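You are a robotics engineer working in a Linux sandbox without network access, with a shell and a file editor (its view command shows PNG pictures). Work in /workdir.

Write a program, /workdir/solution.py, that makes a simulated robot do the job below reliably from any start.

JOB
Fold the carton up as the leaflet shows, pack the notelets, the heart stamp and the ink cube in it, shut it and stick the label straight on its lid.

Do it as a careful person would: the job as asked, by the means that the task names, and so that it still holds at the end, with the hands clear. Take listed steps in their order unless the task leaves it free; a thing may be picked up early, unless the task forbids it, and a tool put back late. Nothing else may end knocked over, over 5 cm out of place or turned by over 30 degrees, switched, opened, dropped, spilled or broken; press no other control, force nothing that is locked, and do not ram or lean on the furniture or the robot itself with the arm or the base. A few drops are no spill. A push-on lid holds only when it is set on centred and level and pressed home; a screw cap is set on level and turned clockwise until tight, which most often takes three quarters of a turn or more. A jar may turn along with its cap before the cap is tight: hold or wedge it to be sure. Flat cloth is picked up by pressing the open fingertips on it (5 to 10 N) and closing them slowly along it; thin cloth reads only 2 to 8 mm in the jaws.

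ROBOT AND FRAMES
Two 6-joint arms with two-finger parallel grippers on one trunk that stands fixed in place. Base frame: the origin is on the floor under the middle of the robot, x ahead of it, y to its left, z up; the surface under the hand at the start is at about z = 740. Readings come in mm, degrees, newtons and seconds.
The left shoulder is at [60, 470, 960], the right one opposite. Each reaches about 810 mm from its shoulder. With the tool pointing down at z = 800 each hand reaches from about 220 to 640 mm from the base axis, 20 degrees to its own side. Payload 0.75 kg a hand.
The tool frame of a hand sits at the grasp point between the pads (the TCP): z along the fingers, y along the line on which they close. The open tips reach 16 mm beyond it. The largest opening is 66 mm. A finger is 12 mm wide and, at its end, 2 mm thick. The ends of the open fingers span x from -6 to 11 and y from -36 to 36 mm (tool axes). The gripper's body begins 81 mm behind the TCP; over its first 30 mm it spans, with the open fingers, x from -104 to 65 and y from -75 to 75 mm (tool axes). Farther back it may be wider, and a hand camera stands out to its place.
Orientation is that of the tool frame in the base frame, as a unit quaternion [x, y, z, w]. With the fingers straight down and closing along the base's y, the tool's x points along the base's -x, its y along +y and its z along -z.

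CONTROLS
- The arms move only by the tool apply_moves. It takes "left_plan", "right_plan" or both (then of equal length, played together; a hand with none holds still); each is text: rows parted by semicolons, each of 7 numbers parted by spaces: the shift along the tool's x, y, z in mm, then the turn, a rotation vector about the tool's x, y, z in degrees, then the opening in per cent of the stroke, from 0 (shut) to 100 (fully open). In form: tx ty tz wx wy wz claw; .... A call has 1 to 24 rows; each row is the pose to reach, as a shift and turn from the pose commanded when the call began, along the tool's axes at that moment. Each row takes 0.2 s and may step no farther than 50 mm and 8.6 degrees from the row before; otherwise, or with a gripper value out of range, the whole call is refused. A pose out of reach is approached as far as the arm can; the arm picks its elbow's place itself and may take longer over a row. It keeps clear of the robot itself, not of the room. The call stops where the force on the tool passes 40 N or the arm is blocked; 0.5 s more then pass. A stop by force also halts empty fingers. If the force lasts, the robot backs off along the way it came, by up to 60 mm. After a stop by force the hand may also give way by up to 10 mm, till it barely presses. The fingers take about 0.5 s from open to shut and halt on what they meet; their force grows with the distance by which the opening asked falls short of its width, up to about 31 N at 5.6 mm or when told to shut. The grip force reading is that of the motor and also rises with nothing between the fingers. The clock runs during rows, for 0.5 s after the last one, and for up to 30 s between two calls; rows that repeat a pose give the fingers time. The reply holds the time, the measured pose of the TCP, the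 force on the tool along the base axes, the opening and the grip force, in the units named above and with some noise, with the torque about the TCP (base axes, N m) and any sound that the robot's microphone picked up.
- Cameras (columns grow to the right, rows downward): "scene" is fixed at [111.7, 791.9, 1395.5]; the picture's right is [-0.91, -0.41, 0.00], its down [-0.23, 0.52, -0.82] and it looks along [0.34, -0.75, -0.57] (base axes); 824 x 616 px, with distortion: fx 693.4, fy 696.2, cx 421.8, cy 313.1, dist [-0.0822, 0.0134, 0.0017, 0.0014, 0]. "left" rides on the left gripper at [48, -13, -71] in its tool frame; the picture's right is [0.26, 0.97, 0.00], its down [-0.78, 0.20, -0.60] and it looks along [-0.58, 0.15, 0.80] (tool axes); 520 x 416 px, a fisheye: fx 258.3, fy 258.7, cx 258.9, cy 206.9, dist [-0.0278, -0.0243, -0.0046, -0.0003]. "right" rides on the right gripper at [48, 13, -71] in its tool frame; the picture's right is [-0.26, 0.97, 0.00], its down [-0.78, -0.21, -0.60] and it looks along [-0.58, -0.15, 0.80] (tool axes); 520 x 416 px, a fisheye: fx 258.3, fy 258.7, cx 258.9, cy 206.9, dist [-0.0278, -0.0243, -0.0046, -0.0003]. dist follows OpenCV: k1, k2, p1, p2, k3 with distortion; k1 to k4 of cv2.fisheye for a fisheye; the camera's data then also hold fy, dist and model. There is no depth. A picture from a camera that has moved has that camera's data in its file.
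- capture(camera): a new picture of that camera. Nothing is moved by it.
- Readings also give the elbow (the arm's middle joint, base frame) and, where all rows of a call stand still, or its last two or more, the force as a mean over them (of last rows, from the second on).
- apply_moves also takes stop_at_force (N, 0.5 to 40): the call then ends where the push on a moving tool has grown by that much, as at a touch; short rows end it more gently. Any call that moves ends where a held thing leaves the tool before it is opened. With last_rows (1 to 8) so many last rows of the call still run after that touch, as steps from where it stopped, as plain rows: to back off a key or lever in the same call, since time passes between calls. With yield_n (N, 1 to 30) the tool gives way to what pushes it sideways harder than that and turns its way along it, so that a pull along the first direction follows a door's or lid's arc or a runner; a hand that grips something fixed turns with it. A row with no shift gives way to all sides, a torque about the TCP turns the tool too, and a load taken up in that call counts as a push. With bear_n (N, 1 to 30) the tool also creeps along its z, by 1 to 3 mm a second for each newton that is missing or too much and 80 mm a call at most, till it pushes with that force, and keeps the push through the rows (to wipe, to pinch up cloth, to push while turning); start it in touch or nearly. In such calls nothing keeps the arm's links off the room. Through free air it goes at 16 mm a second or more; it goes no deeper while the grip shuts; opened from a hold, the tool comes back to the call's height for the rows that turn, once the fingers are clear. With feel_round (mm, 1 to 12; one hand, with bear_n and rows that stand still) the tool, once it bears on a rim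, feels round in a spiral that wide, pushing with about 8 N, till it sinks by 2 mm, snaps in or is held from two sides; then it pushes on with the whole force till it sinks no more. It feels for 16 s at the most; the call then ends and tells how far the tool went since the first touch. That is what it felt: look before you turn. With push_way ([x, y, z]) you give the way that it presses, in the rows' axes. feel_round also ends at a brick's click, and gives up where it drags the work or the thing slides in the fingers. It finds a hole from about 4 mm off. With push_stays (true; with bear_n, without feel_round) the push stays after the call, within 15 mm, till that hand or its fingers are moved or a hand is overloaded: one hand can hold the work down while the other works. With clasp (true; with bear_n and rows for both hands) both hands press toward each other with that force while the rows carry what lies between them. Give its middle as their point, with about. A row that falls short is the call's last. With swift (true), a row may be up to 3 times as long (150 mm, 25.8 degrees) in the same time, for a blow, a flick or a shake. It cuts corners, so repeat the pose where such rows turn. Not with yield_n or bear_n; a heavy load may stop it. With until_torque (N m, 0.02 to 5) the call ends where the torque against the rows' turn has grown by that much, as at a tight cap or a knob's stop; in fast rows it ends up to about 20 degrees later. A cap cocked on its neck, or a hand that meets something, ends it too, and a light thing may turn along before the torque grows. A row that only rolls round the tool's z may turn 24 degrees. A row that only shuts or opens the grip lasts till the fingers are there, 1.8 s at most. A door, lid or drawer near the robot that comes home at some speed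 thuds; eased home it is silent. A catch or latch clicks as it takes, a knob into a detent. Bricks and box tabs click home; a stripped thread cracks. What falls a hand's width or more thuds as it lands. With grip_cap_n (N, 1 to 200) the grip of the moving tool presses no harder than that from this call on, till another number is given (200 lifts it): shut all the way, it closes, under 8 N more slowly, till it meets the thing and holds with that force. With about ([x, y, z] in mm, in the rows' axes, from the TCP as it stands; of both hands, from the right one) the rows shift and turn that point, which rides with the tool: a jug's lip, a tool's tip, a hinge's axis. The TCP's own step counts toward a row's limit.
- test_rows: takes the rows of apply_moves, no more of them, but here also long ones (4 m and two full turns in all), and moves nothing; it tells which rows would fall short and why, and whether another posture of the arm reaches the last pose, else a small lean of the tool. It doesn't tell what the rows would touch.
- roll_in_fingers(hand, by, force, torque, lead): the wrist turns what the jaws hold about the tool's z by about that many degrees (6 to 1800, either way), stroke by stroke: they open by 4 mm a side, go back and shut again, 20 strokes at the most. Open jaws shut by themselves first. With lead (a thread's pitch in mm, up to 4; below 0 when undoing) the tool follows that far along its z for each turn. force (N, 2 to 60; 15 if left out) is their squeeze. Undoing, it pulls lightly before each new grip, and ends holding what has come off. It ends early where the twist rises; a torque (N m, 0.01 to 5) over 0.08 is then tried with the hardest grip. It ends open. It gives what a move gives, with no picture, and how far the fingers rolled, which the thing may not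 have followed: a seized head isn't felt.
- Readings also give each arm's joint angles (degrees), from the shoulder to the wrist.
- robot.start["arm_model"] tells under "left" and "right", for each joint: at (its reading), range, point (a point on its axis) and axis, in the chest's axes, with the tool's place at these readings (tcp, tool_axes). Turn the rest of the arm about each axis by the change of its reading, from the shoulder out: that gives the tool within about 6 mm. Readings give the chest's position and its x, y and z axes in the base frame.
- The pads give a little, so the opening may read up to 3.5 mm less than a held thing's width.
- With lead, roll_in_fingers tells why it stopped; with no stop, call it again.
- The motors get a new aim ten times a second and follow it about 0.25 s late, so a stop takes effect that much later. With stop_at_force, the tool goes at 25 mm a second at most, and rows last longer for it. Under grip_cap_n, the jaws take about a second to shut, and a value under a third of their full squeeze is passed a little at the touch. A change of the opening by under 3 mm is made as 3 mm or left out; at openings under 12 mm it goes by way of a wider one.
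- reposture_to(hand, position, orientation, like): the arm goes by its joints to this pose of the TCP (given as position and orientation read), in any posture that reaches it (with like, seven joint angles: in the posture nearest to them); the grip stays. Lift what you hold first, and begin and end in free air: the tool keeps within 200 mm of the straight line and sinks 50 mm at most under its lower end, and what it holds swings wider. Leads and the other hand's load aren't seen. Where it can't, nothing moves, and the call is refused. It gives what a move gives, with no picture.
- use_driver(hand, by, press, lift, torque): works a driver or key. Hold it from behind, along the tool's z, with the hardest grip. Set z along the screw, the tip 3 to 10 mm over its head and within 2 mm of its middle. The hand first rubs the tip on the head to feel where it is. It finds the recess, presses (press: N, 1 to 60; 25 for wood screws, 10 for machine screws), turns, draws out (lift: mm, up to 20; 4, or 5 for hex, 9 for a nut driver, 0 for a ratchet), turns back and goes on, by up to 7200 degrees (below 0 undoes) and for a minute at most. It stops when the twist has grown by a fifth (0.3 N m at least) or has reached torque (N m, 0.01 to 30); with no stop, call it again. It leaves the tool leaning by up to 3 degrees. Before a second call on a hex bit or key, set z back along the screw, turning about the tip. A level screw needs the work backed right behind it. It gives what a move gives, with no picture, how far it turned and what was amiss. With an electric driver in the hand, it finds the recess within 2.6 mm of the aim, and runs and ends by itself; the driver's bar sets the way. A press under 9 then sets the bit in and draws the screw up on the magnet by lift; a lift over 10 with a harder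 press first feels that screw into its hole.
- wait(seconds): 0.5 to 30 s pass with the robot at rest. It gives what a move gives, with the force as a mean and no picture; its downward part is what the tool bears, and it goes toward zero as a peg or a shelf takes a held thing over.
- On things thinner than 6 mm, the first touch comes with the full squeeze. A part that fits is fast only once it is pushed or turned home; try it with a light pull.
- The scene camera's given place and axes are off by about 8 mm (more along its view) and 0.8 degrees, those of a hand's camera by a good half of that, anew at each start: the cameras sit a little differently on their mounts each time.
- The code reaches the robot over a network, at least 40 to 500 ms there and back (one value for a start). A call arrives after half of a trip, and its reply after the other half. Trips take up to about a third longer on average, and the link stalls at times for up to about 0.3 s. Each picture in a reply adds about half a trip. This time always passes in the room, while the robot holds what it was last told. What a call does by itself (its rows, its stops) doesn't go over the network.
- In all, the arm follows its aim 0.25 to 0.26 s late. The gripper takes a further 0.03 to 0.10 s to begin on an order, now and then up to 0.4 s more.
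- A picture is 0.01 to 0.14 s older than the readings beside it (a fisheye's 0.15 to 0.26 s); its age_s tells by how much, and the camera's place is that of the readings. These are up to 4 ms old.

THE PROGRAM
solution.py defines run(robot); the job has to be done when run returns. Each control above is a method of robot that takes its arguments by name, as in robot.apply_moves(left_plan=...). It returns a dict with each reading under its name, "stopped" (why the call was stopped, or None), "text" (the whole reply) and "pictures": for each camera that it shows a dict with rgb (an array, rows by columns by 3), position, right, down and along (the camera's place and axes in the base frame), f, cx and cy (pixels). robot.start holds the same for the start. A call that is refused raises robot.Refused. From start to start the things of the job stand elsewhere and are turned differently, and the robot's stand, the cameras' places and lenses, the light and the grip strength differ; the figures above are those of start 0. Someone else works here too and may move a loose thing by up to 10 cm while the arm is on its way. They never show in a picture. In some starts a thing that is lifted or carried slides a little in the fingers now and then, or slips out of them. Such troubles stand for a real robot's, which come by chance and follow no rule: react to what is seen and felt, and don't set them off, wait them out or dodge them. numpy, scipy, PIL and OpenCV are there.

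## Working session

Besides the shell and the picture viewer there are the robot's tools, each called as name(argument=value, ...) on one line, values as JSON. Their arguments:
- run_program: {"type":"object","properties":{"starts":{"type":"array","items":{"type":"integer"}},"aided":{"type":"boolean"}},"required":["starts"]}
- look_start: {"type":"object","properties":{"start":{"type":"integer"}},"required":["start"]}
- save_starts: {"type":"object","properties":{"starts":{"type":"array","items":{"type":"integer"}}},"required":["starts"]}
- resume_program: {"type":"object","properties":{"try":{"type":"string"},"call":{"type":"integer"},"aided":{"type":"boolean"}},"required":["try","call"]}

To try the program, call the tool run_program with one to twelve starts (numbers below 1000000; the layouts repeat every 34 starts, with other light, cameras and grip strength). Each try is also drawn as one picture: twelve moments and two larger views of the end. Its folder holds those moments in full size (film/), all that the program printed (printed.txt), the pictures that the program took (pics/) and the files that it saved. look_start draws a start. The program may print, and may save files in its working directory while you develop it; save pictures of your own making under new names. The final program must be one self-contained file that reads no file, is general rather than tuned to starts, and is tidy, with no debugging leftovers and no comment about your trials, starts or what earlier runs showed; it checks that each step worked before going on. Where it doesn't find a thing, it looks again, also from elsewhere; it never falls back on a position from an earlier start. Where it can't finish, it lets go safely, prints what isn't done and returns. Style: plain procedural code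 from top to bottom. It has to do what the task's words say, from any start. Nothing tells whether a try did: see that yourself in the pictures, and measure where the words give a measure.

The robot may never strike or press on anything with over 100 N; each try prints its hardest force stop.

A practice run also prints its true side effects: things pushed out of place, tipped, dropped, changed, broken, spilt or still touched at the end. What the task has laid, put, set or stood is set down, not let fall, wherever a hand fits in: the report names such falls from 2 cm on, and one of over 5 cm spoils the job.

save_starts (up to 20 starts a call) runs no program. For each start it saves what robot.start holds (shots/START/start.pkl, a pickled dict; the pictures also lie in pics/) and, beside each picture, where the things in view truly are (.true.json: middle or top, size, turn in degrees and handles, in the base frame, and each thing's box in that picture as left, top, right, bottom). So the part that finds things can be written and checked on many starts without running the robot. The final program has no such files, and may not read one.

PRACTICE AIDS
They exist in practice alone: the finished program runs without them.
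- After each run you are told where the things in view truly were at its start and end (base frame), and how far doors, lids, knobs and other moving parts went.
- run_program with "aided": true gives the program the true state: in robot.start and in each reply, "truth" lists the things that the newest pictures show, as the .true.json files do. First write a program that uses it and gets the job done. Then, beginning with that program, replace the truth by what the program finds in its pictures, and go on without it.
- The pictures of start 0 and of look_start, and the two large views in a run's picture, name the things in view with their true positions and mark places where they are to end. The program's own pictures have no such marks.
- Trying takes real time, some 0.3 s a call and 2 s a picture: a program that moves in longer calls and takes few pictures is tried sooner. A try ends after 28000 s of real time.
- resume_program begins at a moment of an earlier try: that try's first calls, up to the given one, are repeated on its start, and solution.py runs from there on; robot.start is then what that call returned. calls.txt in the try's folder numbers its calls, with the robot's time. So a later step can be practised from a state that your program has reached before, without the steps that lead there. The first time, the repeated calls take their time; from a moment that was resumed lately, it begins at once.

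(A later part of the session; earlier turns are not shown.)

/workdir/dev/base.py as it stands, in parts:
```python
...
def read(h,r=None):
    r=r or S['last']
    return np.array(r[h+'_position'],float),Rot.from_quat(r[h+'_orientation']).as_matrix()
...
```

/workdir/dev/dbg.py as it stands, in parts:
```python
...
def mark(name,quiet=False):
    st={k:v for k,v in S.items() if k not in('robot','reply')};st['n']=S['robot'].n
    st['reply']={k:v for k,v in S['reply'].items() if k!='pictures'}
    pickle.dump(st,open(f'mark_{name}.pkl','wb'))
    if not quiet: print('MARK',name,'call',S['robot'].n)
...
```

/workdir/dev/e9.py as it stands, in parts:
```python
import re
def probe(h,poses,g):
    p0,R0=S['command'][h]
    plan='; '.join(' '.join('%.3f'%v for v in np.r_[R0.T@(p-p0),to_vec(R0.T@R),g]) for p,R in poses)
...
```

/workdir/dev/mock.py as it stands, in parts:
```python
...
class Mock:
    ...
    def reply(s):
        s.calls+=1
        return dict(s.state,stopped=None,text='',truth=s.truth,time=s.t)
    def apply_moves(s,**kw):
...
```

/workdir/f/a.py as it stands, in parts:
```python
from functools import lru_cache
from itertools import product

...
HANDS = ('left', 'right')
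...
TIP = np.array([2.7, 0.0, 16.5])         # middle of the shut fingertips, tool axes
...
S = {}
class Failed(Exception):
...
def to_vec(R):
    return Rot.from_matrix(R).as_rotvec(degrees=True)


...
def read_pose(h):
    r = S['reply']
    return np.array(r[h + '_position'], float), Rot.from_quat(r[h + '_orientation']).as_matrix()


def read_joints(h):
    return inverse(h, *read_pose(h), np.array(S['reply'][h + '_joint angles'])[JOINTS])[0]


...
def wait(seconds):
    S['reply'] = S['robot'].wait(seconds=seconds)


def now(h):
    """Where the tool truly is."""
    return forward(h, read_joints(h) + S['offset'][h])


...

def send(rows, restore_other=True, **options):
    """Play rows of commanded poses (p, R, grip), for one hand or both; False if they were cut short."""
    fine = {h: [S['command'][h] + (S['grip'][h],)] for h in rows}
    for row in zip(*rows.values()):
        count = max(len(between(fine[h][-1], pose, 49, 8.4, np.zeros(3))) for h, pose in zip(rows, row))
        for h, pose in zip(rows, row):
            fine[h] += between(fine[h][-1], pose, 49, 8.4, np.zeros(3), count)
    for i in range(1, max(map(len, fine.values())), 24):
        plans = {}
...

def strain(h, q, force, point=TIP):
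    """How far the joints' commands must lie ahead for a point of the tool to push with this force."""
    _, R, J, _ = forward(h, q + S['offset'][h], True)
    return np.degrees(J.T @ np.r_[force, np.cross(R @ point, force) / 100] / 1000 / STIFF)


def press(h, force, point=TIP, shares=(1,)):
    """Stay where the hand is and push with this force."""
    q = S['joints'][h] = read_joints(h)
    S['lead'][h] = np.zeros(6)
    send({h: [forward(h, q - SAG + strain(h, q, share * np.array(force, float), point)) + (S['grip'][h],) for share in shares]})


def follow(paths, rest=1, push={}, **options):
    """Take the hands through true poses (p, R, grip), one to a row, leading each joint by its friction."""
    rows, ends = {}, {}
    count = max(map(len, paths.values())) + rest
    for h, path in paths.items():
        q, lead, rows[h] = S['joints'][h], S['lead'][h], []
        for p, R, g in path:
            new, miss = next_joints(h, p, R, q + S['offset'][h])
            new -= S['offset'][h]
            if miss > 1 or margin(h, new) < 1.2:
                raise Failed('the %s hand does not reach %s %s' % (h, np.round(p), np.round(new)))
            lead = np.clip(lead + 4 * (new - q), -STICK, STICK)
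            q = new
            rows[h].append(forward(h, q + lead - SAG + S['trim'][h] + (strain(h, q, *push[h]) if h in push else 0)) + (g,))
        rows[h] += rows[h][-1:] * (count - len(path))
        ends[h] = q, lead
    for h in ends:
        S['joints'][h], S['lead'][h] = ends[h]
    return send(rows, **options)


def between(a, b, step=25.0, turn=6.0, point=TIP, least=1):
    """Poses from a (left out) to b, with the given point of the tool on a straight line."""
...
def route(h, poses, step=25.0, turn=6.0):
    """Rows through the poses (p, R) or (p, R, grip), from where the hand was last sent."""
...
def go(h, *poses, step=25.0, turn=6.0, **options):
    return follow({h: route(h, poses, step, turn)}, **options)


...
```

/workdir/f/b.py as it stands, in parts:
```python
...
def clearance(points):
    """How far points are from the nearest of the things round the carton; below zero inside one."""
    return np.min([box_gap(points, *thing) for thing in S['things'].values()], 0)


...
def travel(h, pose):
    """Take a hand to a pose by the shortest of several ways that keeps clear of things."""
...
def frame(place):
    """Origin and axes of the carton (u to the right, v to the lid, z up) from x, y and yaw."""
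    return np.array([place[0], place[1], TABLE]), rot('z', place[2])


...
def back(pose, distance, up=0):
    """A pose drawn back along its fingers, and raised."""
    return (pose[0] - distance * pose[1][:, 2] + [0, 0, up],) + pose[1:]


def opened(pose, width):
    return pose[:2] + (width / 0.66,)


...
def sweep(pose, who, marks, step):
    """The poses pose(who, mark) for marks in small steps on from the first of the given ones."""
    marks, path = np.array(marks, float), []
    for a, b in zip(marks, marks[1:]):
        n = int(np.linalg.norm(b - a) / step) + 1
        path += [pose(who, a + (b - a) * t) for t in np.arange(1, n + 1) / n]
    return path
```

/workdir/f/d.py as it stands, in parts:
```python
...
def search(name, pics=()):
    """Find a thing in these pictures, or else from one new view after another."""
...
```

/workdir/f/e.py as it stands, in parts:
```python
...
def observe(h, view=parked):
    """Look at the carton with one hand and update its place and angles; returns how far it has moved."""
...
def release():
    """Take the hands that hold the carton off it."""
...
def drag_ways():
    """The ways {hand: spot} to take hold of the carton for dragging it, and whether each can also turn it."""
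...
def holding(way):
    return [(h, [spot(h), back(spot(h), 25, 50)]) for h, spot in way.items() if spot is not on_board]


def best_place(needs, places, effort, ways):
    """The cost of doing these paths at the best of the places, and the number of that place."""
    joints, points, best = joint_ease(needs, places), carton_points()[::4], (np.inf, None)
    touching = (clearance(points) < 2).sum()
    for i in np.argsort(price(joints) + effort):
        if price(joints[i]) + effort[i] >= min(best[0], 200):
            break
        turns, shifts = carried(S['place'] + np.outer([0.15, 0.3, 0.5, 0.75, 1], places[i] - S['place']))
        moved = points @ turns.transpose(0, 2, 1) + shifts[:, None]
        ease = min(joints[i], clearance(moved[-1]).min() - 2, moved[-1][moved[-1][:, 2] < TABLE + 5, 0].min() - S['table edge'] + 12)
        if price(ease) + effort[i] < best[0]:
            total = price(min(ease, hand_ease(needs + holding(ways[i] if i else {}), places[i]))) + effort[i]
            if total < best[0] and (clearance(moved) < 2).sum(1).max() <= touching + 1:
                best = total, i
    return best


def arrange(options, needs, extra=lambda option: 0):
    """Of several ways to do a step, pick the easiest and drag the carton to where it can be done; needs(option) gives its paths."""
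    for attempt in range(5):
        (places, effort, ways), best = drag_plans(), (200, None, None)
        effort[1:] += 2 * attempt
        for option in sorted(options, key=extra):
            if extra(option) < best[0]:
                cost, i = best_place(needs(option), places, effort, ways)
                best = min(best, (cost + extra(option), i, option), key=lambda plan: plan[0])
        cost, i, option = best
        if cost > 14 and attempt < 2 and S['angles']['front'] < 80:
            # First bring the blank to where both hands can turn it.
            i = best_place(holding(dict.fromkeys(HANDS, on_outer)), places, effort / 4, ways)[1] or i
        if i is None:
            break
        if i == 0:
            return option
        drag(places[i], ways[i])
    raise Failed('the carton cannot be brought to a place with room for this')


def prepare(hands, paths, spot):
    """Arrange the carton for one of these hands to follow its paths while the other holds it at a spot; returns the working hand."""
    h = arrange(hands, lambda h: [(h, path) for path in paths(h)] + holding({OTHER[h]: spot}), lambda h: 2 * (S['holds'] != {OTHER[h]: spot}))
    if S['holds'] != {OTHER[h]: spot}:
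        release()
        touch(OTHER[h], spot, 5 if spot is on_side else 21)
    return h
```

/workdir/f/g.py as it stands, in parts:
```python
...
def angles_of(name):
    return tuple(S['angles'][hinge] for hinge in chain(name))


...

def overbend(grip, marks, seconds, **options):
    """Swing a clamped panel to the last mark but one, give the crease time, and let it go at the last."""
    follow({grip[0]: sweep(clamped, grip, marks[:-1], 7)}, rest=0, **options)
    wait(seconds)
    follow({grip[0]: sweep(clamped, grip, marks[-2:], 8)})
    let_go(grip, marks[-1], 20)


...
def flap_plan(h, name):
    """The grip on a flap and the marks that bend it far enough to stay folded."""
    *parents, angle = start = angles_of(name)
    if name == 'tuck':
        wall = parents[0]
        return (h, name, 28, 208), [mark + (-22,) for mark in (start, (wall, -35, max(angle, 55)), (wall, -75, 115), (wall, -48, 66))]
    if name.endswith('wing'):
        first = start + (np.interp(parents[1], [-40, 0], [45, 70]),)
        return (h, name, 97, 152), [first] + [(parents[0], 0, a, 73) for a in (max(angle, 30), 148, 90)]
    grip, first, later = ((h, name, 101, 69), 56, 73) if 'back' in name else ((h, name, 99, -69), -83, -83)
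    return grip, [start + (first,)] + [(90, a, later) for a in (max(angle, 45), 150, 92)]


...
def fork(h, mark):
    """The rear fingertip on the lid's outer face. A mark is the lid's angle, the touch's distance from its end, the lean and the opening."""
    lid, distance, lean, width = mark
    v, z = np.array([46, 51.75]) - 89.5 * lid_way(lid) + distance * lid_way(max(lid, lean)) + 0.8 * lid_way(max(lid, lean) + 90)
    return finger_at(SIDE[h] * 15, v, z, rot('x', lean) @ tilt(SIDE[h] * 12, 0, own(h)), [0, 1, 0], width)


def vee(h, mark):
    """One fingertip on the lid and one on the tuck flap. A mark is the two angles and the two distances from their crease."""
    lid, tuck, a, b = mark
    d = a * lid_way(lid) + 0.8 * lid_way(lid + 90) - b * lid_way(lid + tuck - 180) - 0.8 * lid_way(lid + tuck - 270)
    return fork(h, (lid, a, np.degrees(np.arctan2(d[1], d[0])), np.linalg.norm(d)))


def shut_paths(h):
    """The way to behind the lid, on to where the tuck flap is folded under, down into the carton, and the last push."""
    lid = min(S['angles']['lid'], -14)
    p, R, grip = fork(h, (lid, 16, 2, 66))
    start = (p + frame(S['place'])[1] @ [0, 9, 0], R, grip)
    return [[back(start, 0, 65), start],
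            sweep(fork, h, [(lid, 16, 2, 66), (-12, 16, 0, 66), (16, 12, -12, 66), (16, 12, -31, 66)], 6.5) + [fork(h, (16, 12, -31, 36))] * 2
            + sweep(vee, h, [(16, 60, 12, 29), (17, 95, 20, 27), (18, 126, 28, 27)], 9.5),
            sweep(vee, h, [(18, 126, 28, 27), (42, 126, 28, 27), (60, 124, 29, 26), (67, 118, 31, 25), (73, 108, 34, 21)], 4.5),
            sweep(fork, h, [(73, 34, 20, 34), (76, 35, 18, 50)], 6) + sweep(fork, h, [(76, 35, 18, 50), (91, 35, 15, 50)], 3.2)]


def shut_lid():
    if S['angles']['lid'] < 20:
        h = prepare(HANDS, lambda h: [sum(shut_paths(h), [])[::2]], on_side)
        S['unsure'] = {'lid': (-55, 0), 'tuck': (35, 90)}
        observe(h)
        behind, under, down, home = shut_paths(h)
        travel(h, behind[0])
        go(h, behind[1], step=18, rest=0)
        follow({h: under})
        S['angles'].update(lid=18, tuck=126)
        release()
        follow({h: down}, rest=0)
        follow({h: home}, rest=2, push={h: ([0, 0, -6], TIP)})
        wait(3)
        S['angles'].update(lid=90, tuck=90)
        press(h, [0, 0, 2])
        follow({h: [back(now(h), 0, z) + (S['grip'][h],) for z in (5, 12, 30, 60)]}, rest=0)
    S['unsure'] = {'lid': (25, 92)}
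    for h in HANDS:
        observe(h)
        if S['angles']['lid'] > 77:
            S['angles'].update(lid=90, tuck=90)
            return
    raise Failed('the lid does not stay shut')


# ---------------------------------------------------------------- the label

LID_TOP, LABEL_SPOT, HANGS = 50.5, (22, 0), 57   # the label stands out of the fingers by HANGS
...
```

```bash
cd /workdir/f; python3 - <<'E'
s=open('a.py').read()
a=s.index('def send(');b=s.index('def strain(')
s=s[:a]+'''def send(rows, **options):
    """Play rows of commanded poses (p, R, grip), for one hand or both."""
    while all(rows.values()):
        fine = {h: [S['command'][h] + (S['grip'][h],)] for h in rows}
        for row in zip(*rows.values()):
            count = max(len(between(fine[h][-1], pose, 49, 8.4, np.zeros(3))) for h, pose in zip(rows, row))
            for h, pose in zip(rows, row):
                fine[h] += between(fine[h][-1], pose, 49, 8.4, np.zeros(3), count)
        plans = {h + '_plan': '; '.join(' '.join('%.3f' % v for v in np.r_[R0.T @ (p - p0), to_vec(R0.T @ R), g]) for p, R, g in poses[:24])
                 for h, ((p0, R0, _), *poses) in fine.items()}
        S['reply'] = reply = S['robot'].apply_moves(**plans, **options)
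        S['clicked'] |= 'click' in str(reply.get('heard'))
        stop = reply['stopped']
        done = int(re.search(r'row (\\d+)', stop)[1]) if stop and 'row' in stop else 24
        for h, poses in fine.items():
            p, R, S['grip'][h] = poses[:done + 1][-1]
            S['command'][h], rows[h] = (p, R), poses[done + 1:]
        if stop or any('out of reach' in key for key in reply):
            # Both commands now stand where the hands are. Card that springs from between the fingers is no reason to end.
            count = max(1, *map(len, rows.values()))
            for h in HANDS:
                rows[h] = rows.get(h) or [S['command'][h] + (S['grip'][h],)] * count
                S['command'][h] = read_pose(h)
                S['adrift'].add(h)
            if 'left the tool' not in str(stop):
                S['joints'], S['lead'] = {h: read_joints(h) for h in HANDS}, {h: np.zeros(6) for h in HANDS}
                raise Failed(stop or 'a pose was out of reach')


'''+s[b:]
s=s.replace("from functools import lru_cache\n","import re\nfrom functools import lru_cache\n")
s=s.replace("    return send(rows, **options)","    send(rows, **options)").replace("    return follow({h: route(h, poses, step, turn)}, **options)","    follow({h: route(h, poses, step, turn)}, **options)")
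open('a.py','w').write(s)

s=open('e.py').read()
s=s.replace('''def best_place(needs, places, effort, ways):
    """The cost of doing these paths at the best of the places, and the number of that place."""''','''def best_place(needs, places, effort, ways, gap=2):
    """The cost of doing these paths at the best of the places, with this gap round the carton, and the number of that place."""''')
s=s.replace("clearance(moved[-1]).min() - 2, moved","clearance(moved[-1]).min() - gap, moved")
s=s.replace("""        if cost > 14 and attempt < 2 and S['angles']['front'] < 80:
            # First bring the blank to where both hands can turn it.
            i = best_place(holding(dict.fromkeys(HANDS, on_outer)), places, effort / 4, ways)[1] or i
""","""        if cost > 14 and attempt == 0:
            # First bring the carton to where it has room and can be turned.
            turning = dict.fromkeys(HANDS, on_outer) if S['angles']['front'] < 80 else drag_ways()[0][0]
            i = best_place(holding(turning), places, effort / 4, ways, 14)[1] or i
""")
open('e.py','w').write(s)

s=open('g.py').read()
s=s.replace("""    grip, first, later = ((h, name, 101, 69), 56, 73) if 'back' in name else ((h, name, 99, -69), -83, -83)
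    return grip, [start + (first,)] + [(90, a, later) for a in (max(angle, 45), 150, 92)]
""","""    if 'back' in name:
        return (h, name, 101, 69), [start + (np.interp(angle, [-30, 45], [56, 73]),), (90, max(angle, 45), 73), (90, 150, 81), (90, 92, 78)]
    # The hand leans away from the lid while its motor swings past it.
    first = start + (np.interp(angle, [20, 70], [-83, -95]),)
    return (h, name, 99, -69), [first, (90, max(angle, 75), -95), (90, 110, -95), (90, 150, -85), (90, 110, -95), (90, 92, -95)]
""")
s=s.replace("""def overbend(grip, marks, seconds, **options):
    \"\"\"Swing a clamped panel to the last mark but one, give the crease time, and let it go at the last.\"\"\"
    follow({grip[0]: sweep(clamped, grip, marks[:-1], 7)}, rest=0, **options)
    wait(seconds)
    follow({grip[0]: sweep(clamped, grip, marks[-2:], 8)})
""","""def overbend(grip, marks, seconds, **options):
    \"\"\"Swing a clamped panel through the marks, give the crease time at the farthest, and let it go at the last.\"\"\"
    farthest = np.argmax([max(mark[:-1]) for mark in marks])
    follow({grip[0]: sweep(clamped, grip, marks[:farthest + 1], 7)}, rest=0, **options)
    wait(seconds)
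    follow({grip[0]: sweep(clamped, grip, marks[farthest:], 8)})
""")
a=s.index('def shut_paths(h):');b=s.index('# ---------------------------------------------------------------- the label')
s=s[:a]+'''def shut_paths(h):
    """The way to the lid, on to where the tuck flap is folded under, down into the carton, and the last push."""
    _, lid, tuck = angles_of('tuck')
    if lid < 15:
        lid, first = min(lid, -14), 16
        p, R, grip = fork(h, (lid, 16, 2, 66))
        start = (p + frame(S['place'])[1] @ [0, 9, 0], R, grip)
        under = sweep(fork, h, [(lid, 16, 2, 66), (-12, 16, 0, 66), (16, 12, -12, 66), (16, 12, -31, 66)], 6.5) + [fork(h, (16, 12, -31, 36))] * 2
        tuck = 60
    else:
        first, tuck = min(lid, 60), min(tuck, 90)
        start = opened(vee(h, (first, tuck, 12, 29)), 62)
        under = [vee(h, (first, tuck, 12, 29))] * 3
    down = [(min(first + 2, 42), 126, 28, 27), (42, 126, 28, 27), (60, 124, 29, 26), (67, 118, 31, 25), (73, 108, 34, 21)]
    return [[back(start, 0, 65), start], under + sweep(vee, h, [(first, tuck, 12, 29), (down[0][0] - 1, 95, 20, 27), down[0]], 9.5),
            sweep(vee, h, down, 4.5),
            sweep(fork, h, [(73, 34, 20, 34), (76, 35, 18, 50)], 6) + sweep(fork, h, [(76, 35, 18, 50), (91, 35, 15, 50)], 3.2)]


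def shut_lid():
    S['unsure'] = {'lid': (-55, 92), 'tuck': (35, 95)}
    for _ in range(3):
        h = prepare(HANDS, lambda h: [sum(shut_paths(h), [])[::2]], on_side if S['angles']['lid'] < 15 else None)
        observe(h)
        behind, under, down, home = shut_paths(h)
        travel(h, behind[0])
        go(h, behind[1], step=18, rest=0)
        follow({h: under})
        S['angles'].update(lid=18, tuck=126)
        release()
        follow({h: down}, rest=0)
        follow({h: home}, rest=2, push={h: ([0, 0, -6], TIP)})
        wait(3)
        S['angles'].update(lid=90, tuck=90)
        press(h, [0, 0, 2])
        follow({h: [back(now(h), 0, z) + (S['grip'][h],) for z in (5, 12, 30, 60)]}, rest=0)
        observe(h)
        if S['angles']['lid'] > 77:
            S['angles'].update(lid=90, tuck=90)
            return
    raise Failed('the lid does not stay shut')


'''+s[b:]
open('g.py','w').write(s)
E
sed -n '/#19/,$p' ../runs/066_start65/log.txt | cut -c1-210 | head -40
```

```text
#19 shut_lid call 735 t 1292
   736 ['prepare', 'touch', 'travel']  rt=88 rw=84 ri=91 rfe=89 ro=89 rbe=89 fr=90 li=-41 ba=89 tu=63
   737 ['prepare', 'touch', 'travel']  rt=88 rw=84 rfe=89 ri=91 ro=89 rbe=89 fr=90 li=-41 ba=89 tu=63
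   738 ['look', 'look', 'wait']  rt=88 rw=84 rfe=89 ri=91 ro=89 rbe=89 fr=90 li=-41 ba=89 tu=63
 [739] l q0.86 [339  28 -72] e[-1.7 -0.1 -0. ] 
   740 ['prepare', 'touch', 'go'] r[72.3 -8.5 43.6] e[-0.7  1.5  3.6] w38.0 g0 f[-5. -6.  2.] rt=88 ri=91 ro=89 rfe=89 rbe=89 fr=90 rw=84 ba=89 li=-41
   741 ['prepare', 'touch', 'go'] r[72.2 -7.6 36.5] e[-0.8  2.4  4.5] w38.0 g0 f[-2. -4.  3.] rt=88 ri=91 ro=89 rfe=89 rbe=89 fr=90 rw=84 ba=89 li=-41
   742 ['prepare', 'touch', 'go'] r[72.2 -7.5 35. ] e[-0.8  2.5  3. ] w5.7 g18 f[-3. -5.  3.] rt=88 ri=92 ro=90 rfe=89 rbe=89 fr=90 rw=84 ba=89 li=-41
   743 ['prepare', 'touch', 'press'] r[72.2 -7.2 35. ] e[-0.1  0.3  0. ] w5.7 g19 f[2. 5. 5.] rt=88 ri=92 ro=90 rfe=89 rbe=89 fr=90 rw=84 ba=89 li=-41
   744 ['look', 'look', 'wait'] r[72.3 -7.2 35. ] e[0.1 0.3 0. ] w5.7 g18 f[-0. -0.  3.] rt=89 ri=92 ro=90 rfe=89 rbe=89 fr=90 rw=84 ba=89 li=-41
 [745] l q0.86 [339  31 -73] e[-1.6 -0.1 -0.5] li -41/-41 tu 66/nan
   746 ['shut_lid', 'travel'] r[75.3 -7.7 35. ] e[ 0.2  0.1 -0. ] w5.7 g18 f[-0.  0.  3.] rt=89 ri=92 ro=90 rfe=89 rbe=89 tu=63 fr=90 rw=84 ba=89 li=-41
   747 ['shut_lid', 'go'] r[75.3 -7.8 35. ] e[ 0.2  0.  -0. ] w5.7 g19 f[-0. -1.  2.] rt=89 ri=92 ro=90 rfe=89 tu=63 li=-41 rbe=89 lw=84 fr=90 rw=84
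   748 ['shut_lid'] r[75.6 -8.1 34.6] e[ 0.5 -0.3 -0.4] w5.7 g18 f[1. 3. 1.] rt=89 tu=113 ri=92 ro=90 rfe=89 rbe=89 rw=84 li=13 lw=84 fr=90
   NOTE 748 stopped stopped in row 24 (left hand): the held thing left the tool; the commanded pose is now the measured one
   NOTE 748 stopped in row 24 (left hand) the held thing left the tool; the commanded pose is now the measured one
   749 ['shut_lid'] r[75.4 -8.4 34.7] e[ 0.2 -0.6 -0.3] w5.7 g18 f[ 2.  2. -2.] rt=89 tu=114 ri=92 ro=90 rfe=89 rbe=89 rw=84 li=13 lw=84 fr=90
   750 ['shut_lid', 'release', 'press'] r[75.3 -8.2 34.8] e[-0.3 -0.1  0.2] w5.7 g18 f[ 3.  2. -7.] rt=89 tu=114 ri=92 ro=90 rfe=89 rbe=89 rw=84 li=13 lw=84 fr=90
   751 ['shut_lid', 'release'] r[ 76.3 -10.7  88.9] e[ 1.  -2.5 -5.9] w36.9 g0 f[ -0.   2. -14.] tu=102 rw=84 li=14 rt=88 lw=84 rfe=89 ri=91 ro=90 rbe=89 fr=90
   752 ['release', 'visit', 'travel']  tu=93 li=18 lw=84 rw=84 lt=85 ba=91 li=94 rt=88 lo=90 fr=90
   753 ['release', 'visit', 'travel']  tu=93 li=18 lw=84 rw=84 lt=85 ba=91 li=94 rt=88 lo=90 fr=90
   754 ['shut_lid'] l[ -7.6 -24.2  74.3] e[ 7.4 -0.8 11.5] w35.7 g1 f[-0.  1. -1.] tu=76 li=66 fr=90 lw=88 lt=85 lfe=89 li=94 lo=90 rw=88 rt=88
   755 ['shut_lid'] l[-12.3 -32.8  49.3] e[ 2.7 -0.1  4.2] w49.8 g0 f[-2.  1.  5.] tu=59 fr=90 li=86 lfe=89 lw=89 lt=85 li=94 lo=90 lbe=89 rw=89
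   756 ['shut_lid', 'wait'] l[-12.3 -32.8  49. ] e[ 2.7 -0.1  3.9] w49.8 g0 f[-1.  1.  6.] tu=58 fr=90 li=86 lfe=89 lw=89 lt=85 li=94 lo=90 lbe=89 rw=89
   757 ['shut_lid', 'press'] l[ -9.9 -31.9  52.5] e[2.4 0.9 3.5] w49.8 g0 f[ 1. -1. -5.] tu=58 fr=90 li=83 lw=89 lfe=89 lt=85 li=94 lo=90 rw=88 lbe=89
   758 ['shut_lid']  tu=60 li=52 lw=88 fr=90 lt=85 rw=88 lfe=89 li=94 rt=88 lo=90
   759 ['observe', 'visit', 'travel']  rw=88 rt=88 lw=88 lt=85 ro=90 rfe=89 ri=91 lo=90 li=94
   760 ['observe', 'visit', 'travel']  rw=88 rt=88 lw=88 lt=85 ro=90 rfe=89 ri=91 lo=90 li=94
   761 ['look', 'look', 'wait']  rw=88 rt=88 lw=88 lt=85 ro=90 rfe=89 ri=91 lo=90 rbe=89
 [762] l q0.24 [351  32 -67] e[-0.8 -0.  -0.1] li 54/nan
   763 ['observe', 'visit', 'travel']  rw=88 rt=88 lw=88 lt=85 ro=90 ri=91 rfe=89 rbe=89 lo=90
   764 ['look', 'look', 'wait']  rw=88 rt=88 lw=88 lt=85 ro=90 ri=91 rfe=89 rbe=89 lo=90
 [765] r q0.69 [352  33 -68] e[ 1.   0.7 -0.8] li 52/nan rbe 82/89
Trouble: the lid does not stay shut
   766 ['back_off', 'press']  rw=88 rt=88 lw=88 lt=85 ro=90 ri=91 rfe=89 rbe=89 lo=90
   767 ['back_off']  rw=88 rt=88 lw=88 lt=85 ro=90 ri=91 rfe=89 rbe=89 lo=90
   768 ['back_off', 'go']  rw=88 rt=88 ro=90 ri=91 rfe=89 rbe=89 tu=60 li=52 lw=88
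   769 ['back_off', 'press']  rw=88 rt=88 ro=90 ri=91 rfe=89 rbe=89 tu=60 li=52 lw=88
   770 ['back_off']  rw=88 rt=88 ro=90 ri=91 rfe=89 rbe=89 tu=60 li=52 lw=88
   771 ['back_off', 'go']  rw=88 rt=88 lw=88 lt=85 ro=90 ri=91 rfe=89 rbe=89 tu=60
```

```bash
cd /workdir/f; wc -l *.py; cat b; cat a.py
```

```text
   280 a.py
   222 b.py
   280 c.py
   162 d.py
   110 dbg.py
   319 e.py
    25 fake.py
   710 g.py
    17 off.py
    16 t1.py
    25 t10.py
    23 t11.py
    14 t2.py
    20 t3.py
    12 t4.py
    10 t5.py
    10 t6.py
    19 t7.py
    11 t8.py
    22 t9.py
    33 x1.py
  2340 total
cd /workdir/f; cat a.py b.py c.py d.py e.py g.py dbg.py > ../solution.py; echo "$1" >> ../solution.py; python3 -m pyflakes ../solution.py 2>/dev/null | head; python3 -c "exec(open('/workdir/solution.py').read())"
import re
from functools import lru_cache
from itertools import product

import numpy as np
import cv2
from scipy.optimize import least_squares, minimize
from scipy.spatial import cKDTree
from scipy.spatial.distance import cdist
from scipy.spatial.transform import Rotation as Rot

HANDS = ('left', 'right')
SIDE = {'left': -1, 'right': 1}          # the sign of u on each hand's side of the carton
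OTHER = {'left': 'right', 'right': 'left'}
JOINTS = [0, 1, 3, 4, 5, 6]
UPPER_ARM, FOREARM, HAND, ELBOW = 305.9, 300.0, 200.0, 11.2   # three lengths, and the elbow's reading when it is straight
TABLE = 740.0
CARD = 1.5
DOWN = np.diag([-1.0, 1.0, -1.0])
TIP = np.array([2.7, 0.0, 16.5])         # middle of the shut fingertips, tool axes
STICK = np.array([0.12, 0.72, 0.46, 0.16, 0.20, 0.19])   # degrees that a joint trails its command
SAG = np.array([0.0, 1.05, 0.48, -0.07, 0.0, 0.0])       # degrees that it hangs below its command
STIFF = np.array([43.0, 265.0, 227.0, 78.0, 37.0, 10.4])  # N m per radian
S = {}


class Failed(Exception):
    pass


# ---------------------------------------------------------------- geometry

def unit(v):
    v = np.asarray(v, float)
    return v / np.linalg.norm(v)


def rot(axis, deg):
    if isinstance(axis, str):
        axis = np.eye(3)['xyz'.index(axis)]
    return cv2.Rodrigues(unit(axis) * np.radians(deg))[0]


def from_vec(deg):
    return cv2.Rodrigues(np.radians(np.asarray(deg, float)))[0]


def to_vec(R):
    return Rot.from_matrix(R).as_rotvec(degrees=True)


def axes(z, y):
    """Tool axes with the fingers along z that close as nearly along y as they can."""
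    z = unit(z)
    x = unit(np.cross(y, z))
    return np.column_stack([x, np.cross(z, x), z])


# ---------------------------------------------------------------- the arms

def forward(h, q, jacobian=False):
    m = S['model'][h]
    R, t, points, ways = np.eye(3), np.zeros(3), [], []
    for point, axis, turn in zip(m['point'], m['axis'], np.radians(q - m['at'])):
        points.append(R @ point + t)
        ways.append(R @ axis)
        r = cv2.Rodrigues(axis * turn)[0]
        t = t + R @ (point - r @ point)
        R = R @ r
    p = R @ m['tcp'] + t
    if jacobian:
        return p, R @ m['axes'], np.vstack([np.cross(ways, p - np.array(points)).T, 100 * np.array(ways).T]), points
    return p, R @ m['axes']


def inverse(h, p, R, q):
    """Joint angles near q for a pose, and by how much they miss it."""
    q = np.array(q, float)
    for _ in range(40):
        p0, R0, J, _ = forward(h, q, True)
        miss = np.r_[p - p0, 100 * np.radians(to_vec(R @ R0.T))]
        if np.linalg.norm(miss) < 0.01:
            break
        step = np.linalg.solve(J.T @ J + np.eye(6), J.T @ miss)
        q += np.degrees(step) * 0.4 / max(0.4, abs(step).max())
    return q, np.linalg.norm(miss)


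def next_joints(h, p, R, q):
    """Like inverse, for the next row of a path: near a straight wrist the forearm rolls little and the hand leans a bit instead."""
    start, q = q, np.array(q, float)
    for _ in range(25):
        p0, R0, J, _ = forward(h, q, True)
        J[:3] += np.cross(J[3:].T / 100, R0 @ TIP).T
        drag = 40 * max(0, 1 - abs(q[4] - S['offset'][h][4]) / 20)
        J = np.vstack([J, np.eye(6)[3] * drag])
        miss = np.r_[p - p0 + (R - R0) @ TIP, 100 * np.radians(to_vec(R @ R0.T)), drag * np.radians(start[3] - q[3])]
        step = np.linalg.solve(J.T @ J + np.eye(6), J.T @ miss)
        q += np.degrees(step) * 0.4 / max(0.4, abs(step).max())
        if abs(step).max() < 1e-5:
            break
    return q, max(np.linalg.norm(miss[:3]), np.linalg.norm(miss[3:6]) / 14)


def margin(h, q):
    limits = S['model'][h]['range']
    return np.minimum(q - limits[:, 0], limits[:, 1] - q).min(-1)


def postures(h, p, R):
    """The joint angles of the usual posture for any array of poses, and the degrees (or millimetres of reach) to spare."""
    x, y, z = np.moveaxis(p - HAND * R[..., 2] - S['model'][h]['point'][1], -1, 0)
    heading, out = np.arctan2(y, x), np.hypot(x, y)
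    span = np.hypot(out, z)
    upper = np.arctan2(z, out) + np.arccos(np.clip((span ** 2 + UPPER_ARM ** 2 - FOREARM ** 2) / (2 * UPPER_ARM * span), -1, 1))
    fore = np.arctan2(z - UPPER_ARM * np.sin(upper), out - UPPER_ARM * np.cos(upper))
    along = np.stack([np.cos(fore) * np.cos(heading), np.cos(fore) * np.sin(heading), np.sin(fore)], -1)
    across = np.stack([-np.sin(heading), np.cos(heading), 0 * heading], -1)
    W = np.stack([along, across, np.cross(across, along)], -2) @ R
    roll, bend, spin = np.arctan2(W[..., 1, 2], W[..., 2, 2]), np.arccos(np.clip(W[..., 0, 2], -1, 1)), np.arctan2(W[..., 0, 1], -W[..., 0, 0])
    q = np.degrees(np.stack([SIDE[h] * heading, -upper, upper - fore, SIDE[h] * roll, bend, SIDE[h] * spin], -1))
    q += np.array([0, 90 - ELBOW, ELBOW, 0, 0, 0]) - S['offset'][h]
    return q, np.minimum(margin(h, q), UPPER_ARM + FOREARM - 3 - span)


def read_pose(h):
    r = S['reply']
    return np.array(r[h + '_position'], float), Rot.from_quat(r[h + '_orientation']).as_matrix()


def read_joints(h):
    return inverse(h, *read_pose(h), np.array(S['reply'][h + '_joint angles'])[JOINTS])[0]


def opening(h):
    return S['reply'][h + '_width']


def wait(seconds):
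    S['reply'] = S['robot'].wait(seconds=seconds)


def now(h):
    """Where the tool truly is."""
    return forward(h, read_joints(h) + S['offset'][h])


def begin(robot):
    S.update(robot=robot, reply=robot.start, model={}, offset={}, mount={}, command={}, joints={}, lead={}, trim={}, grip={},
             adrift=set(HANDS), clicked=False, load={}, holds={}, packed=[],
             place=np.array([350.0, 0.0, -90.0]), angles=dict.fromkeys(NAMES[1:], 0.0), unsure={},
             things={'stand': box((-20, 0, 633), 0, (400, 2000, 400))})
    S['given mount'] = {}
    chest = np.array(robot.start['chest position'])
    for h in HANDS:
        m = robot.start['arm_model'][h]
        S['model'][h] = dict(at=np.array(m['at'])[JOINTS], range=np.array(m['range'])[JOINTS],
                             point=np.array(m['point'])[JOINTS] + chest, axis=[unit(m['axis'][j]) for j in JOINTS],
                             tcp=m['tcp'] + chest, axes=Rot.from_matrix(np.transpose(m['tool_axes'])).as_matrix())
        p, R = read_pose(h)
        c, Rc = given_pose(robot.start['pictures'][h])
        S['mount'][h] = S['given mount'][h] = (R.T @ (c - p), R.T @ Rc)
        S['offset'][h] = np.zeros(6)
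        S['command'][h] = (p, R)
        S['joints'][h] = read_joints(h)
        S['lead'][h] = np.zeros(6)
        S['trim'][h] = np.zeros(6)
        S['grip'][h] = 100.0


def aim(h):
    """The true pose that the hand was last sent to."""
    return forward(h, S['joints'][h] + S['offset'][h])


def send(rows, **options):
    """Play rows of commanded poses (p, R, grip), for one hand or both."""
    while all(rows.values()):
        fine = {h: [S['command'][h] + (S['grip'][h],)] for h in rows}
        for row in zip(*rows.values()):
            count = max(len(between(fine[h][-1], pose, 49, 8.4, np.zeros(3))) for h, pose in zip(rows, row))
            for h, pose in zip(rows, row):
                fine[h] += between(fine[h][-1], pose, 49, 8.4, np.zeros(3), count)
        plans = {h + '_plan': '; '.join(' '.join('%.3f' % v for v in np.r_[R0.T @ (p - p0), to_vec(R0.T @ R), g]) for p, R, g in poses[:24])
                 for h, ((p0, R0, _), *poses) in fine.items()}
        S['reply'] = reply = S['robot'].apply_moves(**plans, **options)
        S['clicked'] |= 'click' in str(reply.get('heard'))
        stop = reply['stopped']
        done = int(re.search(r'row (\d+)', stop)[1]) if stop and 'row' in stop else 24
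        for h, poses in fine.items():
            p, R, S['grip'][h] = poses[:done + 1][-1]
            S['command'][h], rows[h] = (p, R), poses[done + 1:]
        if stop or any('out of reach' in key for key in reply):
            # Both commands now stand where the hands are. Card that springs from between the fingers is no reason to end.
            count = max(1, *map(len, rows.values()))
            for h in HANDS:
                rows[h] = rows.get(h) or [S['command'][h] + (S['grip'][h],)] * count
                S['command'][h] = read_pose(h)
                S['adrift'].add(h)
            if 'left the tool' not in str(stop):
                S['joints'], S['lead'] = {h: read_joints(h) for h in HANDS}, {h: np.zeros(6) for h in HANDS}
                raise Failed(stop or 'a pose was out of reach')


def strain(h, q, force, point=TIP):
    """How far the joints' commands must lie ahead for a point of the tool to push with this force."""
    _, R, J, _ = forward(h, q + S['offset'][h], True)
    return np.degrees(J.T @ np.r_[force, np.cross(R @ point, force) / 100] / 1000 / STIFF)


def press(h, force, point=TIP, shares=(1,)):
    """Stay where the hand is and push with this force."""
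    q = S['joints'][h] = read_joints(h)
    S['lead'][h] = np.zeros(6)
    send({h: [forward(h, q - SAG + strain(h, q, share * np.array(force, float), point)) + (S['grip'][h],) for share in shares]})


def follow(paths, rest=1, push={}, **options):
    """Take the hands through true poses (p, R, grip), one to a row, leading each joint by its friction."""
    rows, ends = {}, {}
    count = max(map(len, paths.values())) + rest
    for h, path in paths.items():
        q, lead, rows[h] = S['joints'][h], S['lead'][h], []
        for p, R, g in path:
            new, miss = next_joints(h, p, R, q + S['offset'][h])
            new -= S['offset'][h]
            if miss > 1 or margin(h, new) < 1.2:
                raise Failed('the %s hand does not reach %s %s' % (h, np.round(p), np.round(new)))
            lead = np.clip(lead + 4 * (new - q), -STICK, STICK)
            q = new
            rows[h].append(forward(h, q + lead - SAG + S['trim'][h] + (strain(h, q, *push[h]) if h in push else 0)) + (g,))
        rows[h] += rows[h][-1:] * (count - len(path))
        ends[h] = q, lead
    for h in ends:
        S['joints'][h], S['lead'][h] = ends[h]
    send(rows, **options)


def between(a, b, step=25.0, turn=6.0, point=TIP, least=1):
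    """Poses from a (left out) to b, with the given point of the tool on a straight line."""
    start, end = a[0] + a[1] @ point, b[0] + b[1] @ point
    w = to_vec(a[1].T @ b[1])
    n = int(max(least, np.ceil(np.linalg.norm(end - start) / step), np.ceil(np.linalg.norm(w) / turn)))
    path = []
    for t in np.arange(1, n + 1) / n:
        R = a[1] @ from_vec(w * t)
        path.append((start + t * (end - start) - R @ point, R, b[2]))
    return path


def route(h, poses, step=25.0, turn=6.0):
    """Rows through the poses (p, R) or (p, R, grip), from where the hand was last sent."""
    path, last = [], aim(h) + (S['grip'][h],)
    for pose in poses:
        pose = (np.asarray(pose[0], float), pose[1], pose[2] if len(pose) > 2 else last[2])
        path += between(last, pose, step, turn)
        last = pose
    return path


def go(h, *poses, step=25.0, turn=6.0, **options):
    follow({h: route(h, poses, step, turn)}, **options)


def settle(h, within=0.8, tries=4):
    """In free air, nudge the joints until the fingertips are where they were sent."""
    for _ in range(tries):
        (p, R), (p0, R0) = aim(h), now(h)
        if np.linalg.norm(p + R @ TIP - p0 - R0 @ TIP) < within:
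            break
        miss = S['joints'][h] - read_joints(h)
        lead = S['lead'][h].copy()
        for j in np.flatnonzero(abs(miss) > 0.04):
            if lead[j] * np.sign(miss[j]) < 0.9 * STICK[j]:
                lead[j] = np.sign(miss[j]) * STICK[j]
                S['trim'][h][j] *= 0.5
            else:
                S['trim'][h][j] += 0.8 * miss[j]
        S['lead'][h] = lead
        send({h: [forward(h, S['joints'][h] + lead - SAG + S['trim'][h]) + (S['grip'][h],)] * 2})
```

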